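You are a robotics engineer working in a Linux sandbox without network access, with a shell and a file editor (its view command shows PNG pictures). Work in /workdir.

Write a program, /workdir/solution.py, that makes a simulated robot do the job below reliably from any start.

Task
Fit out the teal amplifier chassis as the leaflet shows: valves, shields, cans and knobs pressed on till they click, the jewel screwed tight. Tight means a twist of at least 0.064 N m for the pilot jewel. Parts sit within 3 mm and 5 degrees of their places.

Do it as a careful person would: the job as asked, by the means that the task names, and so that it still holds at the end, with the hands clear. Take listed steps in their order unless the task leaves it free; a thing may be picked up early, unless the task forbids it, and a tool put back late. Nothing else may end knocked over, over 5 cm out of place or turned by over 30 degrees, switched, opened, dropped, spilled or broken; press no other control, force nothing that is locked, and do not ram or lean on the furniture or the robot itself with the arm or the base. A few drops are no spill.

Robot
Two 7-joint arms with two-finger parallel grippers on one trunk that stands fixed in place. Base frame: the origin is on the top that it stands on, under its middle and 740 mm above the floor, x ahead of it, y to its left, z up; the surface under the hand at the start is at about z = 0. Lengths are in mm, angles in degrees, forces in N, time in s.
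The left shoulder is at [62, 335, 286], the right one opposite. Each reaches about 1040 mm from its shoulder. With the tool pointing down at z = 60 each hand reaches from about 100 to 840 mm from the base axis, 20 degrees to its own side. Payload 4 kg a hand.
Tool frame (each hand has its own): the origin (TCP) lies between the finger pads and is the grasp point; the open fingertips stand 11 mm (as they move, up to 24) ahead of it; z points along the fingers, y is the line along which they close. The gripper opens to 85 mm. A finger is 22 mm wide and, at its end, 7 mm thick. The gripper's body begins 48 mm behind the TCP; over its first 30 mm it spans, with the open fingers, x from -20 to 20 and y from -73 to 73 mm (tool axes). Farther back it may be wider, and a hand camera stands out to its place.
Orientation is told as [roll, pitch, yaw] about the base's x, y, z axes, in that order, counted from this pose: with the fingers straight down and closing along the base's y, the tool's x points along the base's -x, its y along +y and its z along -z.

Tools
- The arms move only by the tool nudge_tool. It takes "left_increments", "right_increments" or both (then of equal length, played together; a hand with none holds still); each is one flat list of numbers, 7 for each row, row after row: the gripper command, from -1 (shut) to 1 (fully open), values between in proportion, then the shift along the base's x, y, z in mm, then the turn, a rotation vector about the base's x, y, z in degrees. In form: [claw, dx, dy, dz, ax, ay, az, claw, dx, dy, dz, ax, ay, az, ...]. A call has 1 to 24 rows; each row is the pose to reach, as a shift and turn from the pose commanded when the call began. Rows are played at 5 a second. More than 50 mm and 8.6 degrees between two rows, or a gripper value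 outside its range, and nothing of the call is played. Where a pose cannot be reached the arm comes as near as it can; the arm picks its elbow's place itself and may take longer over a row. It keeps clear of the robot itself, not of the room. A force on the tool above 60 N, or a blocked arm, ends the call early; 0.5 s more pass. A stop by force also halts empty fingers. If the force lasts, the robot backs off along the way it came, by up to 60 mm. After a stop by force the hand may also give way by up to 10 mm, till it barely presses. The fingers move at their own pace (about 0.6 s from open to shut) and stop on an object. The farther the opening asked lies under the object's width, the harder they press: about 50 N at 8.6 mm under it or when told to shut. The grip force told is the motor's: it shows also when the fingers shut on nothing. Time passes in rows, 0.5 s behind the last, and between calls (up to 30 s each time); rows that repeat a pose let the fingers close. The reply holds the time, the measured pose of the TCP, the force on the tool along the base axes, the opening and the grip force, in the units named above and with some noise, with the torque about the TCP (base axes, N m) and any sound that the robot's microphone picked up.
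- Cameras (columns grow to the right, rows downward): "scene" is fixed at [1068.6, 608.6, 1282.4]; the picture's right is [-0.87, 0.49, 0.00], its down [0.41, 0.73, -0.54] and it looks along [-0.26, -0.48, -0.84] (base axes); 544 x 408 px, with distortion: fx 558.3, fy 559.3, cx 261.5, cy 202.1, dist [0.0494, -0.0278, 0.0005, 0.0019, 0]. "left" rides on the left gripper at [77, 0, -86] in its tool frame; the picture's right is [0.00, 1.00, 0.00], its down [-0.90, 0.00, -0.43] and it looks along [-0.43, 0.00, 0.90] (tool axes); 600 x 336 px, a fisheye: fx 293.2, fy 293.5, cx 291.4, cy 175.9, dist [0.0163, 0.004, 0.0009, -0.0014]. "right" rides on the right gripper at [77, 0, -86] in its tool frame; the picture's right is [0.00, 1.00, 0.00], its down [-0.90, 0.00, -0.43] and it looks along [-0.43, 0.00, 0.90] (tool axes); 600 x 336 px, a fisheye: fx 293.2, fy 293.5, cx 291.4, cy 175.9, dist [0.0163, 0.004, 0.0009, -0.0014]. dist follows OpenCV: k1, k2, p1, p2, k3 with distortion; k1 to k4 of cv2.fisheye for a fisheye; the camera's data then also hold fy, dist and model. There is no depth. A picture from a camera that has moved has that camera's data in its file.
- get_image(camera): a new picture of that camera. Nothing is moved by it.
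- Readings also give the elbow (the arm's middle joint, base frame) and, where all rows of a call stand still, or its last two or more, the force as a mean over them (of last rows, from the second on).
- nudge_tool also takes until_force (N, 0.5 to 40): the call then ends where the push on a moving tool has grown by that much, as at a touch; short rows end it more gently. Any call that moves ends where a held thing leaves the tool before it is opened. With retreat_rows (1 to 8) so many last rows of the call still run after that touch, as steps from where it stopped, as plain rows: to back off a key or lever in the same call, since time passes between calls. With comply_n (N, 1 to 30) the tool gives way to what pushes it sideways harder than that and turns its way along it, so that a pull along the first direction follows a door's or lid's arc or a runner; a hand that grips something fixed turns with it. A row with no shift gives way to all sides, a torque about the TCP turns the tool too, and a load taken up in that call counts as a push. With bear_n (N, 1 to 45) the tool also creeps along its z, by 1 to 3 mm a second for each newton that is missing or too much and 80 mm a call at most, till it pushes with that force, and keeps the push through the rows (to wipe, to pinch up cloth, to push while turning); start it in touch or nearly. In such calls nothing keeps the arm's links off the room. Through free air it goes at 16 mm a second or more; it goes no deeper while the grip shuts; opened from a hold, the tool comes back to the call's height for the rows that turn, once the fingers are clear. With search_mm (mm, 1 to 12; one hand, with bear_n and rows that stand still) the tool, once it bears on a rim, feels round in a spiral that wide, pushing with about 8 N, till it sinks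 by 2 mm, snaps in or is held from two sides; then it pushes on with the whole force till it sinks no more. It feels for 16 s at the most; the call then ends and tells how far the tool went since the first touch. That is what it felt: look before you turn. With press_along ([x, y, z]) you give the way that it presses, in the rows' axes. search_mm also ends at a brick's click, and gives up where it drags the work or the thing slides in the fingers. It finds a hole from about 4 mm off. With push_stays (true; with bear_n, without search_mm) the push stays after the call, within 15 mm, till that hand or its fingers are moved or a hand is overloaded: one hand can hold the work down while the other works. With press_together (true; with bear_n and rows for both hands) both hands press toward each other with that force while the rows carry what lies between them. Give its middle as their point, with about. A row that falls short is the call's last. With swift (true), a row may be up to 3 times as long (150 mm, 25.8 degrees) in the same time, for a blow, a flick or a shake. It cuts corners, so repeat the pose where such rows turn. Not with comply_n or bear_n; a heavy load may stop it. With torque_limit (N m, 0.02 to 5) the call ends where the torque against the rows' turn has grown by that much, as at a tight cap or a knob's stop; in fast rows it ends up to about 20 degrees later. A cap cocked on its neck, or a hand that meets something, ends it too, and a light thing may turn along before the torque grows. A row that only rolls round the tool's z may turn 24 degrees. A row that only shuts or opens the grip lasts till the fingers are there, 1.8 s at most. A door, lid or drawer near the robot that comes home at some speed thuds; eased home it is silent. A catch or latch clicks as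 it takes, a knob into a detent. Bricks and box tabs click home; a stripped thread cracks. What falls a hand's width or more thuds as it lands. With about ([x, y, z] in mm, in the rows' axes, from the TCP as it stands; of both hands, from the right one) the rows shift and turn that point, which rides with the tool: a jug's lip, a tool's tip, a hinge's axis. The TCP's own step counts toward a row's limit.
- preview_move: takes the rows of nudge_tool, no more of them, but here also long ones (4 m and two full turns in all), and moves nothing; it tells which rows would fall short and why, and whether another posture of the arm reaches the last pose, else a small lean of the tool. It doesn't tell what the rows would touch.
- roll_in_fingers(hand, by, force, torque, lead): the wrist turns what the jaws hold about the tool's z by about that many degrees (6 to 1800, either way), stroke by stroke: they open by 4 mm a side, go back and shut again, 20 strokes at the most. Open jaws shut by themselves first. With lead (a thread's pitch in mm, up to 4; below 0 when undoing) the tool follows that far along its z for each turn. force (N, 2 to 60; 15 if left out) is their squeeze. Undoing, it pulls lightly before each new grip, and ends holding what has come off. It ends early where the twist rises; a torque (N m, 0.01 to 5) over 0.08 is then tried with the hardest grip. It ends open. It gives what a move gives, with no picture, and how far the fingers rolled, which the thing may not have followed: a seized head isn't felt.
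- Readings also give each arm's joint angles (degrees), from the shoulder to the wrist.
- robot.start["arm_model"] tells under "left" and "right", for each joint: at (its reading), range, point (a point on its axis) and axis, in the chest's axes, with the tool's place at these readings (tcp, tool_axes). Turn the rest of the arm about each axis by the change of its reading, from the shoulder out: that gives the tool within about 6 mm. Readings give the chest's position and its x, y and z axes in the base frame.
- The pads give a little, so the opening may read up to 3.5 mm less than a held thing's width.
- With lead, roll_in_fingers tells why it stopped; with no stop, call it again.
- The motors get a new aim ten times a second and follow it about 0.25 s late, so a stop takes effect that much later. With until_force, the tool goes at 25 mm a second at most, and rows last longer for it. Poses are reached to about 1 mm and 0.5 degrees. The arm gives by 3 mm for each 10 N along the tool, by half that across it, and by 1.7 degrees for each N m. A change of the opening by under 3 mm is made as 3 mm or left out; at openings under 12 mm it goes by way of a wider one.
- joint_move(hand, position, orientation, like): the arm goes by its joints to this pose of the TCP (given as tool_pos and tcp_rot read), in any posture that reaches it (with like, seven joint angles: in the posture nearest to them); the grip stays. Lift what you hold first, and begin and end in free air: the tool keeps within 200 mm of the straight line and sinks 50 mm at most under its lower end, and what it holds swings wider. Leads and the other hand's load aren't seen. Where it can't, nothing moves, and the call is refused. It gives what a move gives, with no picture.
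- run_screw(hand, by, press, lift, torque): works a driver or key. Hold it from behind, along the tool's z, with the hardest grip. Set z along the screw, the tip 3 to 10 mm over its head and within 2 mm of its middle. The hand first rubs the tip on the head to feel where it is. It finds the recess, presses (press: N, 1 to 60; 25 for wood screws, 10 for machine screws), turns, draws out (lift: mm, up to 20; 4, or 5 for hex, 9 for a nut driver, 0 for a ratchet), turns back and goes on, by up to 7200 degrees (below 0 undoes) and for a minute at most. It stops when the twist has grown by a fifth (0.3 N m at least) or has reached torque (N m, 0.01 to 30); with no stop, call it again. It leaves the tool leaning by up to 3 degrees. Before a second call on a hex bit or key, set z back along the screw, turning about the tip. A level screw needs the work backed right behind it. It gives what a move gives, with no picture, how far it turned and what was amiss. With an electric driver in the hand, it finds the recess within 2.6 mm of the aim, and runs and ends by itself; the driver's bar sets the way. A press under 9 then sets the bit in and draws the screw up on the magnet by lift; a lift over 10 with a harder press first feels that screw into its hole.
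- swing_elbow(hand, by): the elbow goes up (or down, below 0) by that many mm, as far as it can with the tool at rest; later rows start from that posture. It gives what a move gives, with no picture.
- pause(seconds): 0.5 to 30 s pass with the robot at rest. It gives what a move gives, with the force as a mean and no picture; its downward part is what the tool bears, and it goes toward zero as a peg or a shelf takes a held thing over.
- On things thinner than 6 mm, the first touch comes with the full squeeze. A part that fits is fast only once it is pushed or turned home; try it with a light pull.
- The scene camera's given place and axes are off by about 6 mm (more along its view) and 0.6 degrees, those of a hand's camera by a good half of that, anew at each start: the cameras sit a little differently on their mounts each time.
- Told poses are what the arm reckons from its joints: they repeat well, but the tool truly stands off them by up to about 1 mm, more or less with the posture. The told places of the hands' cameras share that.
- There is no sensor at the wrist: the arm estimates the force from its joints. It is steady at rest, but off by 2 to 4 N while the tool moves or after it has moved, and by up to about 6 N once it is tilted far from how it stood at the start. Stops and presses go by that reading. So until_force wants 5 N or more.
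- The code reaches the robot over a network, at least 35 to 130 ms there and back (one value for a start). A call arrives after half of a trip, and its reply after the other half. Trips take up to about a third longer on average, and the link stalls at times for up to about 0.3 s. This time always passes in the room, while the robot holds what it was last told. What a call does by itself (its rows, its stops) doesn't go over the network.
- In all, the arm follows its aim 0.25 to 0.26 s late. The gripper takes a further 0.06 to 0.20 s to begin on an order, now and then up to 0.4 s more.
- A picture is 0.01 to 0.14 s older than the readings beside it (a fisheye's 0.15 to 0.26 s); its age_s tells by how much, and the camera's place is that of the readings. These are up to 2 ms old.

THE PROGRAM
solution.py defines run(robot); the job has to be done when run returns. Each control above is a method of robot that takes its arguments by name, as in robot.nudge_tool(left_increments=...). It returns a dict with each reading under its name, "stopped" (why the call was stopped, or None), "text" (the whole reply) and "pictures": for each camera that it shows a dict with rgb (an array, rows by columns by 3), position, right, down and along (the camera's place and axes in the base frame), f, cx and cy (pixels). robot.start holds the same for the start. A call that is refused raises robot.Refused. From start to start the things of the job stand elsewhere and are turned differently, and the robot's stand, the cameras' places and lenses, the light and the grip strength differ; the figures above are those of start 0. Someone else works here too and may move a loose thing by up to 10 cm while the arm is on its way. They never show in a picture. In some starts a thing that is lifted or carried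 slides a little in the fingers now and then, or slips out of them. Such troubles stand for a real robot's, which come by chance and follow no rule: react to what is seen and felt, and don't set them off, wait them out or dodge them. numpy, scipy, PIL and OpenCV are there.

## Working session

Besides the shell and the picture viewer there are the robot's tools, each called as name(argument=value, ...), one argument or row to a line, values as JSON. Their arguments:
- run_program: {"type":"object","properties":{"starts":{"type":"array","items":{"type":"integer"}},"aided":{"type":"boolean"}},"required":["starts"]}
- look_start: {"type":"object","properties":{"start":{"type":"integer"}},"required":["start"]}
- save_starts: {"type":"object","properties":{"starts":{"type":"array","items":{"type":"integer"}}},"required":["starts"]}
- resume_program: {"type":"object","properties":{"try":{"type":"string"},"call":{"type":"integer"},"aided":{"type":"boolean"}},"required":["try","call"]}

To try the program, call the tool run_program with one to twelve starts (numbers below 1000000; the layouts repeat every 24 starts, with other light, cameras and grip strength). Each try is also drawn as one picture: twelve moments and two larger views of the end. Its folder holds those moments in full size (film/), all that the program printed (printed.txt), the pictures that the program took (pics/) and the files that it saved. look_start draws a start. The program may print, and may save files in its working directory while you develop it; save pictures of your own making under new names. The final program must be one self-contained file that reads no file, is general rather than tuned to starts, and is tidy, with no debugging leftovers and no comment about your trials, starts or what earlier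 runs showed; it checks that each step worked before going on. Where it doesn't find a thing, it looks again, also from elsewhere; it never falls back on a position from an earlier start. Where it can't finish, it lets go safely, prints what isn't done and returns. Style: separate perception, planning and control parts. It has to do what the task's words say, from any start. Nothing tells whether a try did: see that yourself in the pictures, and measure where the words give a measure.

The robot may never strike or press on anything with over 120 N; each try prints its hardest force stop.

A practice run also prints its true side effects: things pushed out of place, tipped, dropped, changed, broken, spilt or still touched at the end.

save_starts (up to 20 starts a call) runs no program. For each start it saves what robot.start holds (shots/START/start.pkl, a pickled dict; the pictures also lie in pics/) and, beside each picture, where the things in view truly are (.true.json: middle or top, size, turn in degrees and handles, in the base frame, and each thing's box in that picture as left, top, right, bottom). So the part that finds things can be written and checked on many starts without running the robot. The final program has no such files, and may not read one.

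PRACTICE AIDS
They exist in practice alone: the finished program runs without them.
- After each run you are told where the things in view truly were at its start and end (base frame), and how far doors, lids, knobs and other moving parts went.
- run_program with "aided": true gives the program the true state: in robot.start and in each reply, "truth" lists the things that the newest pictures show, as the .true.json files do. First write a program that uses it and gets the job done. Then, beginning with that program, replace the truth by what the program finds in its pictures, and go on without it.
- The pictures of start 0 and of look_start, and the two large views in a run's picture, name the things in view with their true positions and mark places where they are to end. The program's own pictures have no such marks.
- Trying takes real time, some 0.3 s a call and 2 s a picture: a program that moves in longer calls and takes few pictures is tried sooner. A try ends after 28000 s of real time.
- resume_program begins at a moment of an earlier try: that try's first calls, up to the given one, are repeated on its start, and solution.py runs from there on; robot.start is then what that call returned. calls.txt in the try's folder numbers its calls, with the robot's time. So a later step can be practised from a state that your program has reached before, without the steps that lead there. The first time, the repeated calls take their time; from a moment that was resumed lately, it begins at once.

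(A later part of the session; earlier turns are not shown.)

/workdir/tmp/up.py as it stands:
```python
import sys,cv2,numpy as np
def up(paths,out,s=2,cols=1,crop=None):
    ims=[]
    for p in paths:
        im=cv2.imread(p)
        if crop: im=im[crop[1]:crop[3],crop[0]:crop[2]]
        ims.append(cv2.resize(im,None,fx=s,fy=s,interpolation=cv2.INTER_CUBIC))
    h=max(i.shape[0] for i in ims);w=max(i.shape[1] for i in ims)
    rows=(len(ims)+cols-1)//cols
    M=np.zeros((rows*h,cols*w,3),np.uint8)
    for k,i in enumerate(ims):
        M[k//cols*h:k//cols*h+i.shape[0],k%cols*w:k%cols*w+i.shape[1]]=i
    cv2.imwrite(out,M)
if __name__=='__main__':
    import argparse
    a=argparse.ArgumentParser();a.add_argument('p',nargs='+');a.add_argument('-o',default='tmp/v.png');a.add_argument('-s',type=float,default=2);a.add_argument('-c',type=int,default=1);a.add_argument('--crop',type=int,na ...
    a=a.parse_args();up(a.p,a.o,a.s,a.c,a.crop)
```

View /workdir/tmp/a.png

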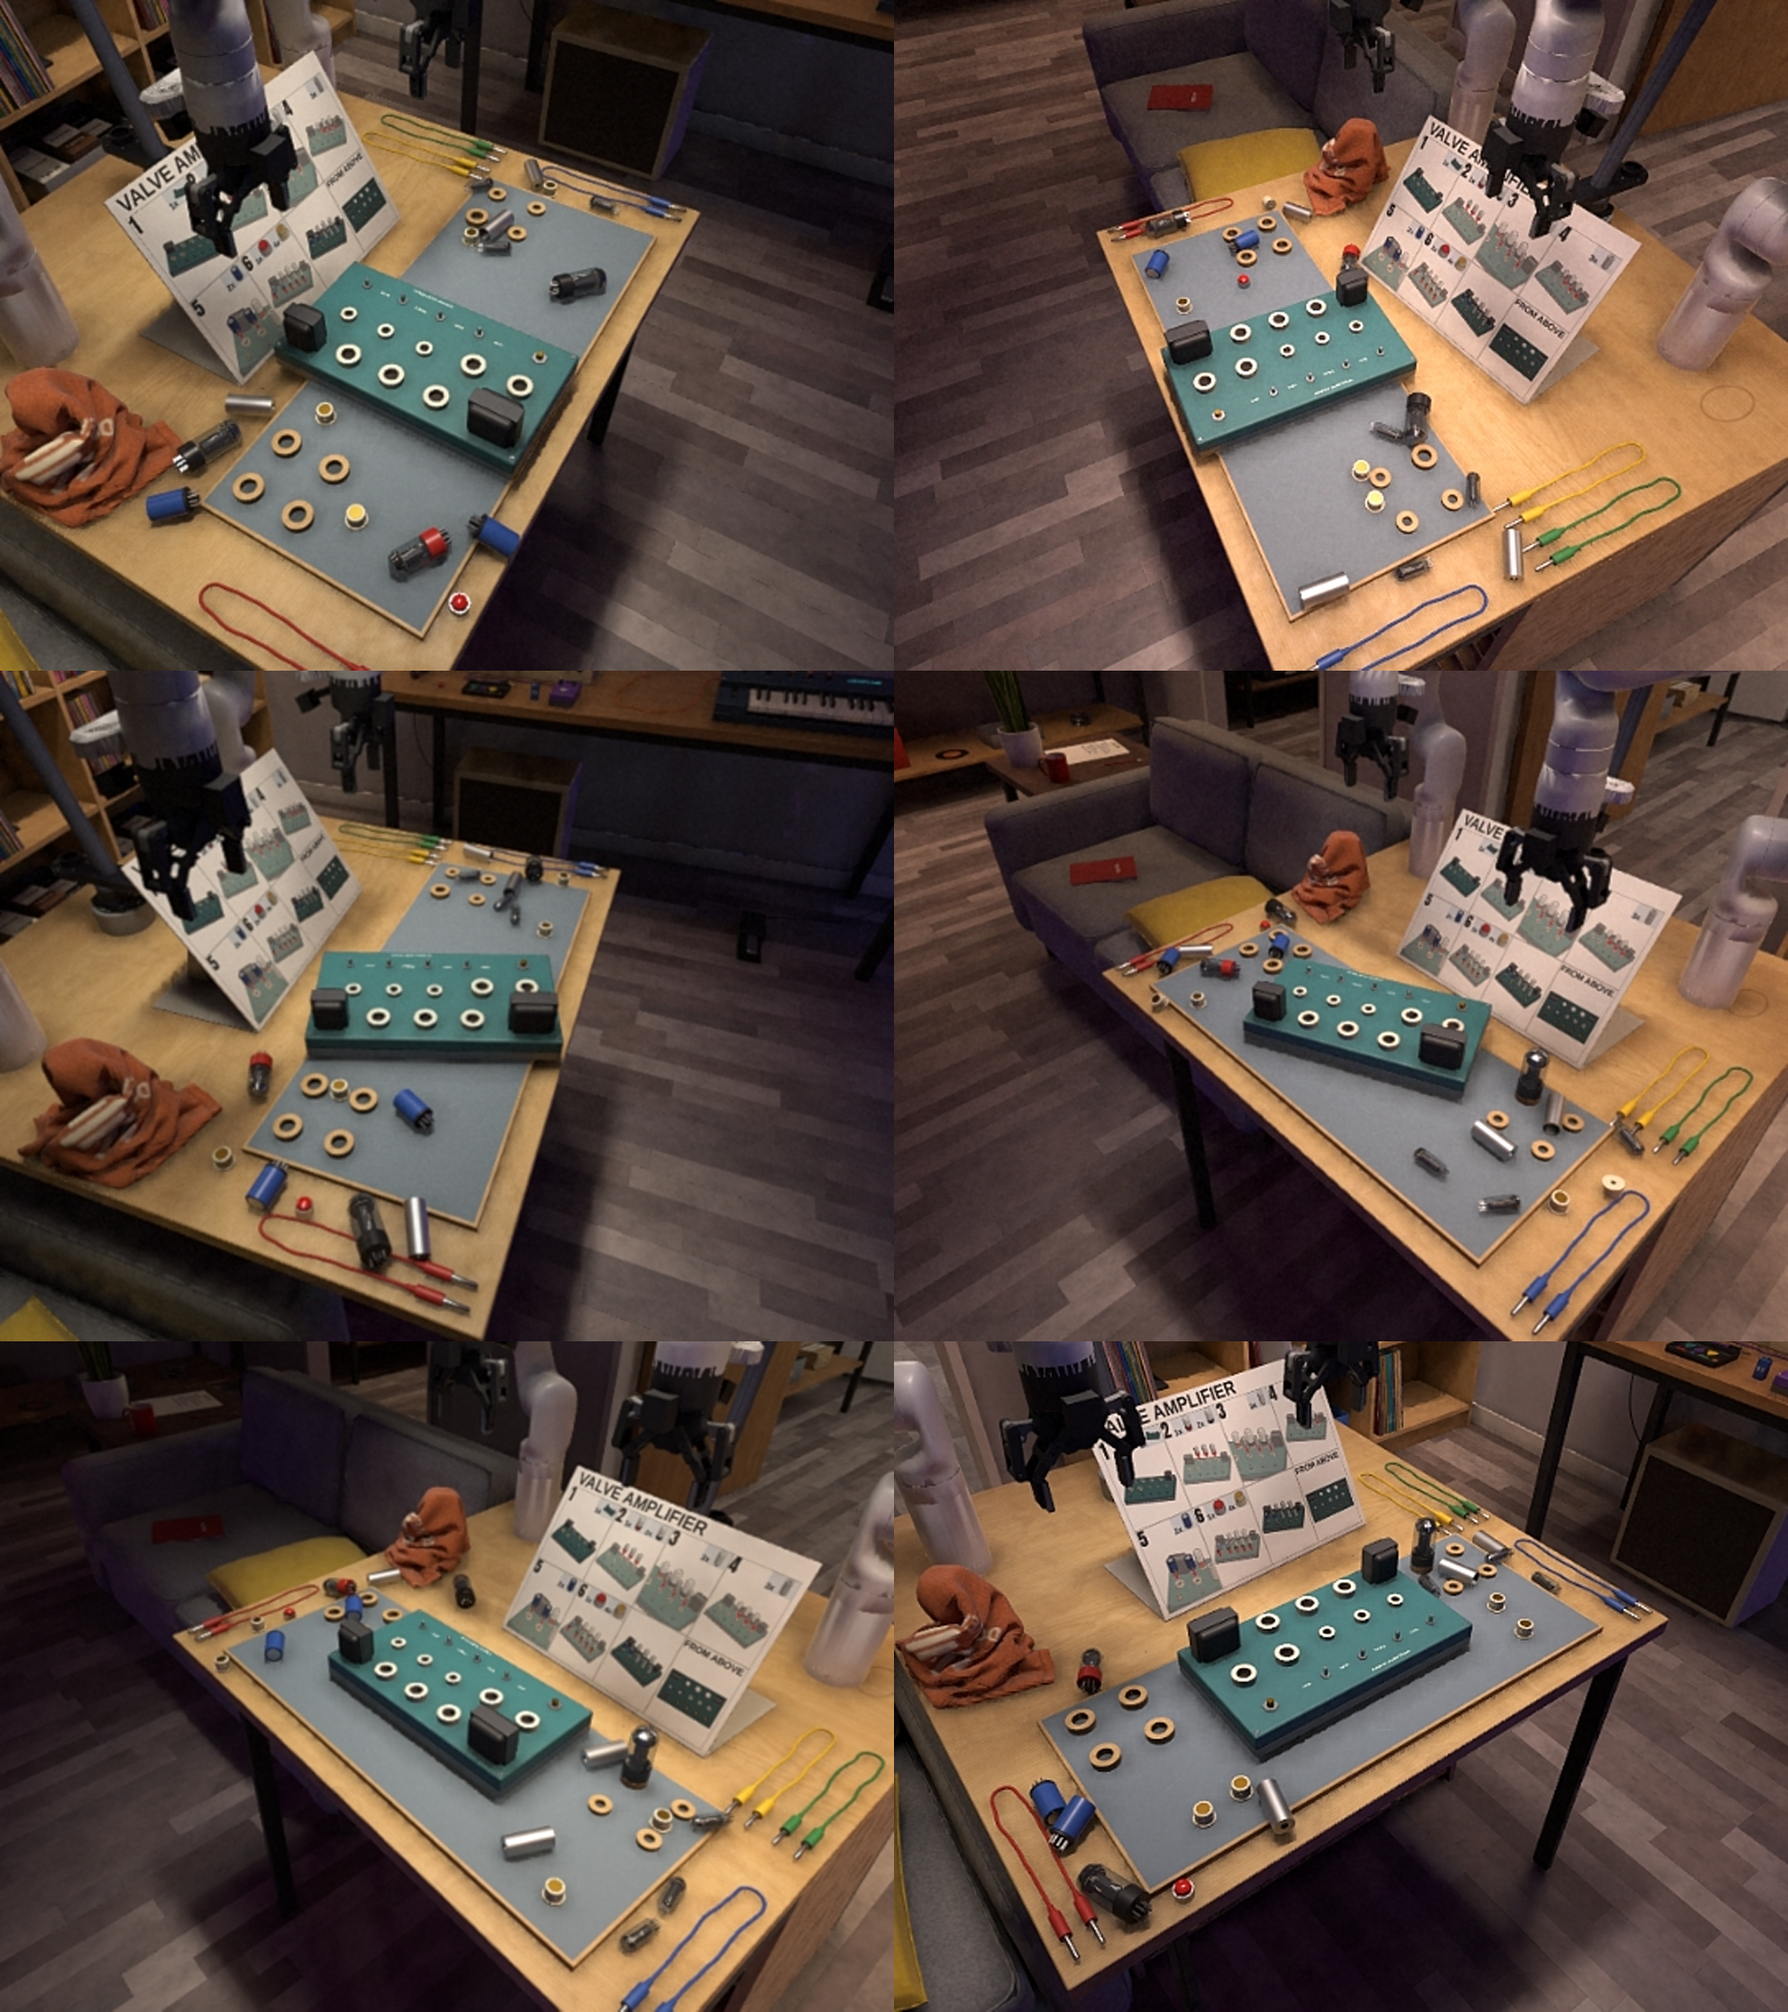

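View /workdir/tmp/b.png

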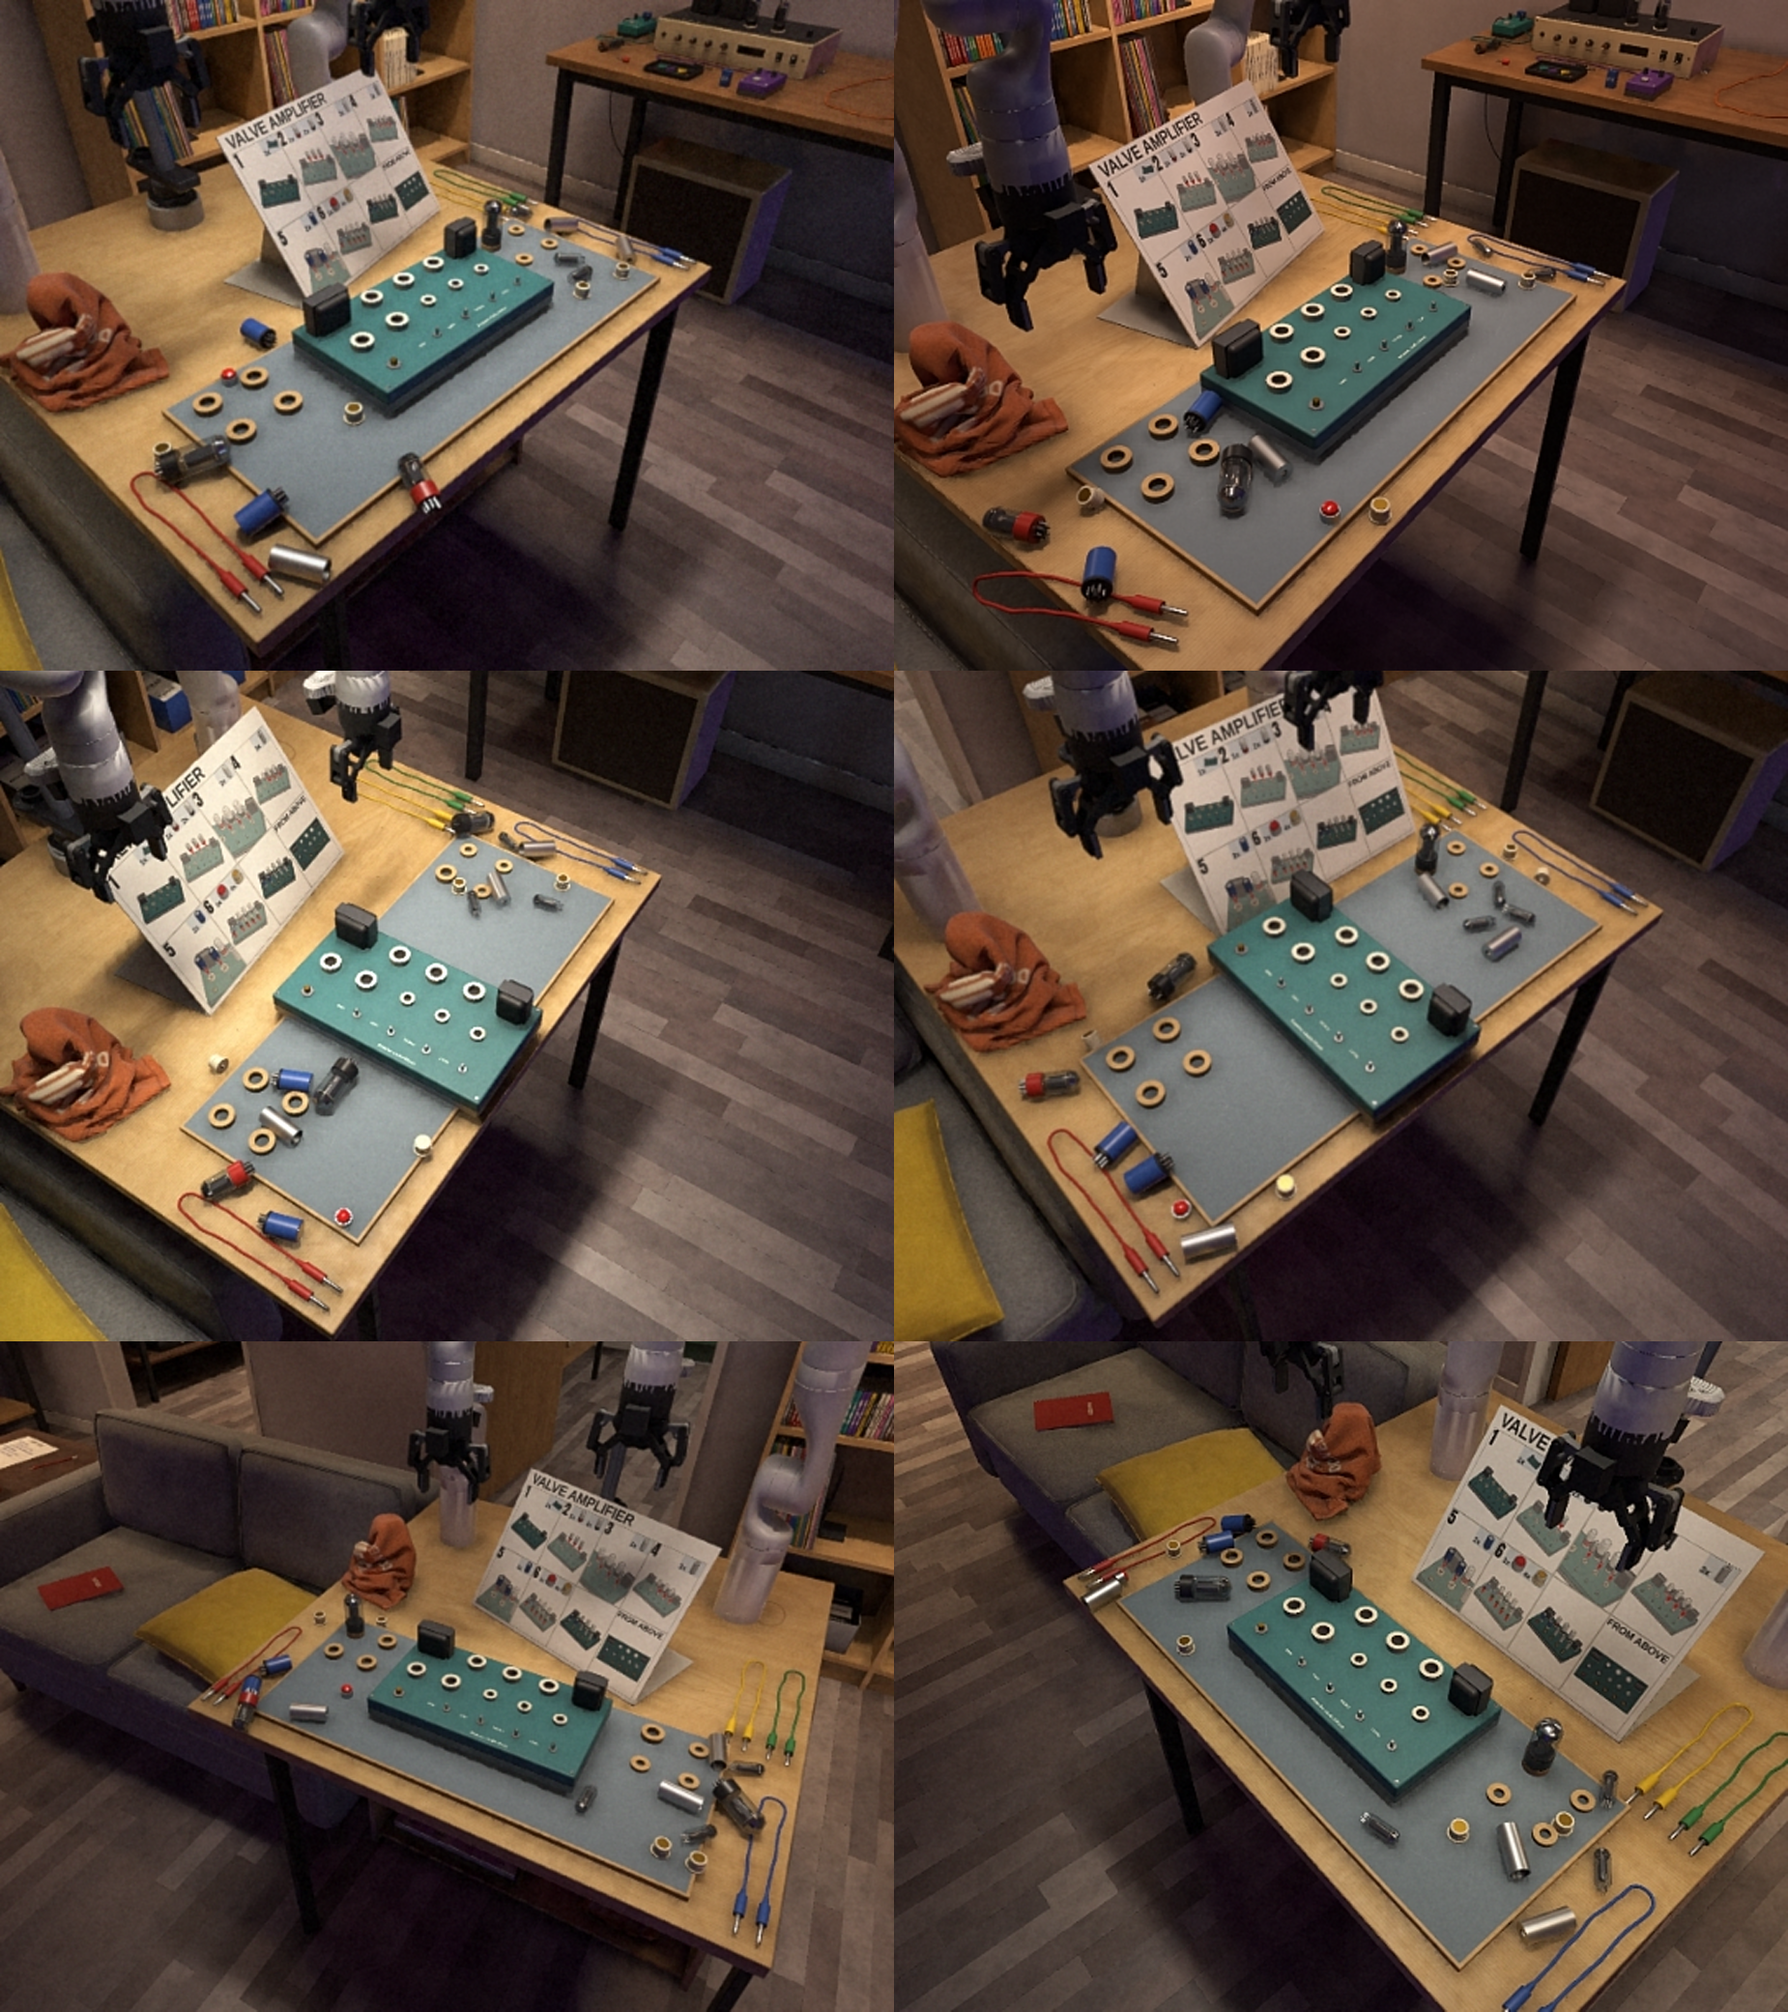

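```bash
cd /workdir && python3 - <<'E'
import json,pickle
ab={'valve amplifier chassis':'CH','small valve':'sv','valve shield':'sh','power valve':'pv','rectifier valve':'rv','capacitor can':'cc','control knob':'kn'}
for s in range(24):
    T={}
    for c in ('scene','left','right'):
        for t in json.load(open(f'shots/{s}/pics/000_{c}.true.json'))['things']:
            T[(t['name'],tuple(t['centre']))]=t
    d=pickle.load(open(f'shots/{s}/start.pkl','rb'))
    ch=[t for t in T.values() if 'chassis' in t['name']][0]
    odd=[f"{ab.get(t['name'],t['name'])}{[int(v) for v in t['centre']]}t{t['tilt']}" for t in T.values() if t is not ch and not (abs(t['tilt']-90)<4 and t['name']!='control knob' or t['name']=='control knob' and t['tilt']==0)]
    xs=[t['centre'][0] for t in T.values()];ys=[t['centre'][1] for t in T.values()]
    print(s,[int(v) for v in ch['centre']],int(ch['yaw']),'x',int(min(xs)),int(max(xs)),'y',int(min(ys)),int(max(ys)),' '.join(odd))
E
```

```text
0 [580, 24, 62] 13 x 450 749 y -462 382 kn[749, -433, 16]t40 kn[691, 371, 12]t93
1 [565, -102, 62] 180 x 391 761 y -436 382 cc[761, -279, 24]t110 cc[411, -436, 19]t97
2 [687, 79, 62] 178 x 474 807 y -368 496 kn[543, -345, 12]t93
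3 [630, -49, 62] -161 x 440 745 y -419 444 sh[736, -398, 19]t102 pv[683, -419, 21]t97 pv[677, 407, 26]t106
4 [596, 1, 62] -65 x 462 814 y -402 440 sv[489, 413, 14]t101 pv[525, 270, 60]t0 kn[814, -309, 15]t33 kn[581, 440, 12]t169
5 [602, -9, 62] -88 x 367 819 y -398 413 pv[525, 270, 60]t0 rv[540, -390, 23]t107
6 [615, 10, 62] 90 x 437 792 y -407 406 pv[525, 270, 60]t0 cc[670, -401, 20]t77
7 [615, 60, 62] 90 x 443 825 y -359 471 sv[487, 459, 15]t71 sh[574, 468, 19]t102 pv[602, -344, 25]t79 pv[525, 320, 60]t0 rv[825, -183, 21]t75 cc[727, -334, 24]t107
8 [615, 10, 62] 90 x 516 819 y -460 431 pv[525, 270, 60]t0 cc[648, -447, 19]t98 kn[547, -382, 16]t34
9 [696, 21, 62] 1 x 504 843 y -359 467 sh[677, 467, 18]t100 pv[547, 455, 26]t106 rv[649, -349, 21]t103 kn[504, -207, 12]t93
10 [594, 17, 62] -1 x 395 766 y -366 464 pv[475, 320, 60]t0 cc[646, -336, 23]t106 kn[417, -288, 15]t35 kn[615, 455, 12]t93
11 [615, 10, 62] 90 x 467 814 y -421 419 pv[525, -325, 60]t0 pv[619, 419, 26]t98 rv[814, -361, 24]t111
12 [565, -40, 62] 90 x 402 760 y -465 369 pv[475, 220, 60]t0 cc[491, -434, 23]t106 kn[609, -465, 12]t11
13 [533, -16, 62] -99 x 341 737 y -452 392 sh[625, 220, 43]t0 pv[408, 311, 24]t101
14 [595, -16, 62] 79 x 383 762 y -489 365 sh[446, 365, 18]t99 pv[475, 220, 60]t0 kn[566, -455, 12]t93 kn[762, -425, 15]t35
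15 [666, 1, 62] -91 x 424 792 y -409 425 pv[525, 270, 60]t0 kn[727, 425, 12]t93
16 [674, 55, 62] -168 x 531 826 y -365 468 sh[538, 454, 21]t74
17 [567, 51, 62] -4 x 332 739 y -465 360 pv[625, -465, 20]t97 pv[475, 220, 60]t0 kn[490, -442, 12]t93
18 [615, 10, 62] 90 x 356 814 y -440 424 pv[525, 270, 60]t0 cc[465, -209, 23]t106 kn[814, -196, 15]t33
19 [644, 25, 62] 175 x 452 832 y -453 385 sh[560, 364, 19]t102 pv[832, -276, 21]t74 cc[458, -301, 21]t72
20 [535, -63, 62] -96 x 342 767 y -464 368 sv[444, 365, 12]t97 pv[475, -375, 60]t0 pv[475, 220, 60]t0
21 [615, -40, 62] 90 x 425 812 y -461 376 sh[683, 376, 15]t95 sh[511, 355, 21]t107 sh[705, -422, 25]t96 pv[525, 220, 60]t0 kn[812, -265, 16]t36
22 [615, -77, 62] 86 x 362 735 y -457 354 sh[623, -457, 15]t85 cc[456, -443, 21]t72 kn[644, 354, 16]t31
23 [627, 27, 62] 66 x 486 814 y -411 412 sv[584, 409, 15]t107 sv[524, 405, 16]t67 pv[653, -408, 25]t99 pv[525, 270, 60]t0
```

```bash
cd /workdir && cat > solution.py <<'E'
import numpy as np, os, sys
from scipy.spatial.transform import Rotation as Rot
R0=np.diag([-1.,1,-1])
def run(robot):
    print(os.getcwd(), os.listdir('.'), sys.path, os.path.exists('/workdir/tmp/up.py'), os.cpu_count())
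    print([m for m in dir(robot) if not m.startswith('_')])
    st=robot.start
    print(st.keys())
    print(st.get('truth'))
    # camera looks back at the leaflet
    r=robot.joint_move(hand='right',position=[400,-350,366],orientation=[0,0,0])
    print(r['text'])
    for pos,ori in (([430,60,330],[0,55,0]),([370,60,300],[0,60,0]),([330,130,270],[0,65,0]),([330,-20,270],[0,65,0]),([400,130,170],[0,65,0]),([400,-20,170],[0,65,0])):
        try:
            r=robot.joint_move(hand='left',position=pos,orientation=ori)
            print(r['text'])
            robot.pause(seconds=0.5)
            r=robot.get_image(camera='left')
        except robot.Refused as e:
            print('refused',e)
    print(r['text'], r.keys())
E
```

```text
(no output)
```

run_program(
  starts=[0],
  aided=true,
)

```text
start 0: the program ran to its end; ended at 10 s after 11 calls; force stops 0; side effects: none; picture: runs/003_start0/film.png
truly, at the start (base frame, mm): valve amplifier chassis middle [580.0, 24.0, 62.0], turned 13.0 degrees; small valve middle [463.0, 369.0, 10.0], turned 87.0 degrees; small valve middle [671.0, 194.0, 22.0], turned 172.0 degrees; small valve middle [679.0, 272.0, 22.0], turned 97.0 degrees; valve shield middle [618.0, 274.0, 25.0], turned 146.0 degrees; valve shield middle [624.0, 328.0, 25.0], turned -59.0 degrees; valve shield middle [450.0, -268.0, 25.0], turned 153.0 degrees; power valve middle [510.0, -462.0, 18.0], turned 136.0 degrees; power valve middle [539.0, 382.0, 18.0], turned 92.0 degrees; rectifier valve middle [614.0, -441.0, 16.0], turned -83.0 degrees; capacitor can middle [567.0, -335.0, 28.0], turned -75.0 degrees; capacitor can middle [689.0, -451.0, 16.0], turned -179.0 degrees; control knob middle [749.0, -433.0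, 16.0], turned -127.0 degrees; control knob middle [727.0, -292.0, 22.0], turned -12.0 degrees; control knob middle [497.0, 266.0, 22.0], turned 31.0 degrees; control knob middle [691.0, 371.0, 12.0], turned -179.0 degrees
truly, at the end (base frame, mm): valve amplifier chassis middle [580.0, 24.0, 62.0], turned 13.0 degrees; small valve middle [463.0, 369.0, 10.0], turned 87.0 degrees; small valve middle [671.0, 194.0, 22.0], turned 172.0 degrees; small valve middle [679.0, 272.0, 22.0], turned 97.0 degrees; valve shield middle [618.0, 274.0, 25.0], turned 146.0 degrees; valve shield middle [624.0, 328.0, 25.0], turned -59.0 degrees; valve shield middle [450.0, -268.0, 25.0], turned 153.0 degrees; power valve middle [510.0, -462.0, 18.0], turned 136.0 degrees; power valve middle [539.0, 382.0, 18.0], turned 92.0 degrees; rectifier valve middle [614.0, -441.0, 16.0], turned -83.0 degrees; capacitor can middle [567.0, -335.0, 28.0], turned -75.0 degrees; capacitor can middle [689.0, -451.0, 16.0], turned -179.0 degrees; control knob middle [749.0, -433.0, 16.0], turned -127.0 degrees; control knob middle [727.0, -292.0, 22.0], turned -12.0 degrees; control knob middle [497.0, 266.0, 22.0], turned 31.0 degrees; control knob middle [691.0, 371.0, 12.0], turned -179.0 degrees
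, 22.0], 'size': [27.0, 27.0, 20.0], 'yaw': 31.0, 'tilt': 0, 'foot_top_z': [12.0, 32.0]}, {'name': 'control knob', 'centre': [691.0, 371.0, 12.0], 'size': [27.0, 27.0, 20.0], 'yaw': -179.0, 'tilt': 93, 'foot_top_z': [-6.0, 30.0]}]
time: 2.4
left_tool_pos: [362.1, 103.5, 380.7]
left_tcp_rot: [0.0, 0.1, 0.0]
left_force: [-0.1, -0.1, -0.3]
left_ft_torque: [0.02, -0.02, -0.01]
left_width: 85.2
left_gripper_force: 0.0
left_joint angles: [17.1, 10.1, -24.1, 82.7, 4.1, 88.1, 138.9]
left_elbow: [130.1, 314.9, 701.0]
right_tool_pos: [400.2, -350.4, 366.0]
right_tcp_rot: [0.1, 0.1, 0.1]
right_force: [1.5, -0.2, 2.5]
right_ft_torque: [-0.06, 0.32, -0.07]
right_width: 85.2
right_gripper_force: 0.1
right_joint angles: [-56.4, 45.8, -113.2, 90.2, 43.2, 106.2, 129.7]
right_elbow: [213.1, -585.9, 583.0]
chest position: [0.1, -0.1, 285.6]
chest axes: [[1.0, -0.0001, 0.0], [0.0001, 1.0, 0.0], [0.0, 0.0, 1.0]]
refused it found no way there; nothing moved
refused it found no way there; nothing moved
time: 5.5
left_tool_pos: [330.2, 130.0, 270.1]
left_tcp_rot: [0.0, 65.0, -0.1]
left_force: [-0.6, -0.3, -1.0]
left_ft_torque: [-0.04, -0.03, -0.2]
left_width: 85.2
left_gripper_force: 0.0
left_joint angles: [-3.4, 60.0, -52.9, 71.0, -2.2, 114.5, 127.9]
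left_elbow: [421.0, 360.1, 500.0]
right_tool_pos: [400.3, -350.0, 366.0]
right_tcp_rot: [0.0, 0.1, 0.2]
right_force: [1.5, -0.3, 2.5]
right_ft_torque: [-0.04, 0.31, -0.08]
right_width: 85.2
right_gripper_force: 0.0
right_joint angles: [-56.3, 45.7, -113.1, 90.2, 43.2, 106.2, 129.7]
right_elbow: [213.0, -585.3, 584.0]
chest position: [0.1, -0.1, 285.6]
chest axes: [[1.0, 0.0, 0.0], [0.0, 1.0, 0.0], [0.0, 0.0, 1.0]]
time: 8.3
left_tool_pos: [330.3, -20.0, 269.9]
left_tcp_rot: [0.1, 65.2, -0.2]
left_force: [-1.4, -0.2, -3.1]
left_ft_torque: [0.06, 0.08, -0.28]
left_width: 85.2
left_gripper_force: 0.1
left_joint angles: [14.3, 69.6, -60.2, 50.3, -2.1, 116.2, 113.2]
left_elbow: [443.0, 241.1, 437.0]
right_tool_pos: [400.2, -350.1, 366.1]
right_tcp_rot: [0.0, 0.1, 0.1]
right_force: [1.6, -0.4, 2.5]
right_ft_torque: [-0.05, 0.31, -0.07]
right_width: 85.2
right_gripper_force: 0.0
right_joint angles: [-56.3, 45.7, -113.1, 90.2, 43.2, 106.2, 129.7]
right_elbow: [213.0, -585.3, 584.0]
chest position: [0.1, -0.1, 285.6]
chest axes: [[1.0, -0.0001, 0.0], [0.0001, 1.0, 0.0], [0.0, 0.0, 1.0]]
refused it found no way there; nothing moved
refused it found no way there; nothing moved
taken dict_keys(['stopped', 'text', 'taken', 'truth', 'pictures'])
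```

```bash
cd /workdir && ls -R runs/003_start0 | head -40; head -c 1200 runs/003_start0/printed.txt; cat runs/003_start0/calls.txt; python3 tmp/up.py runs/003_start0/pics/*left.png -s 2.5 -o tmp/a.png
```

```text
runs/003_start0:
calls.txt
film
film.png
pics
printed.txt
solution.py

runs/003_start0/film:
00_0s.png
01_0s.png
02_0s.png
03_6s.png
04_6s.png
05_6s.png
06_6s.png
07_6s.png
08_6s.png
09_10s.png
10_10s.png
11_10s.png

runs/003_start0/pics:
000_left.json
000_left.png
000_right.json
000_right.png
000_scene.json
000_scene.png
007_left.json
007_left.png
010_left.json
010_left.png
['Refused', 'start']
dict_keys(['stopped', 'text', 'time', 'left_tool_pos', 'left_tcp_rot', 'left_force', 'left_ft_torque', 'left_width', 'left_gripper_force', 'left_joint angles', 'left_elbow', 'right_tool_pos', 'right_tcp_rot', 'right_force', 'right_ft_torque', 'right_width', 'right_gripper_force', 'right_joint angles', 'right_elbow', 'chest position', 'chest axes', 'truth', 'pictures', 'arm_model'])
[{'name': 'valve amplifier chassis', 'centre': [580.0, 24.0, 62.0], 'size': [370.0, 200.0, 100.0], 'yaw': 13.0, 'tilt': 0, 'foot_top_z': [12.0, 112.0]}, {'name': 'small valve', 'centre': [463.0, 369.0, 10.0], 'size': [20.0, 20.0, 55.0], 'yaw': 87.0, 'tilt': 90, 'foot_top_z': [-2.0, 22.0]}, {'name': 'small valve', 'centre':1 2.4 s joint_move
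2 5.5 s joint_move
3 6.6 s pause
4 6.7 s get_image
5 8.3 s joint_move
6 9.4 s pause
7 9.5 s get_image
```

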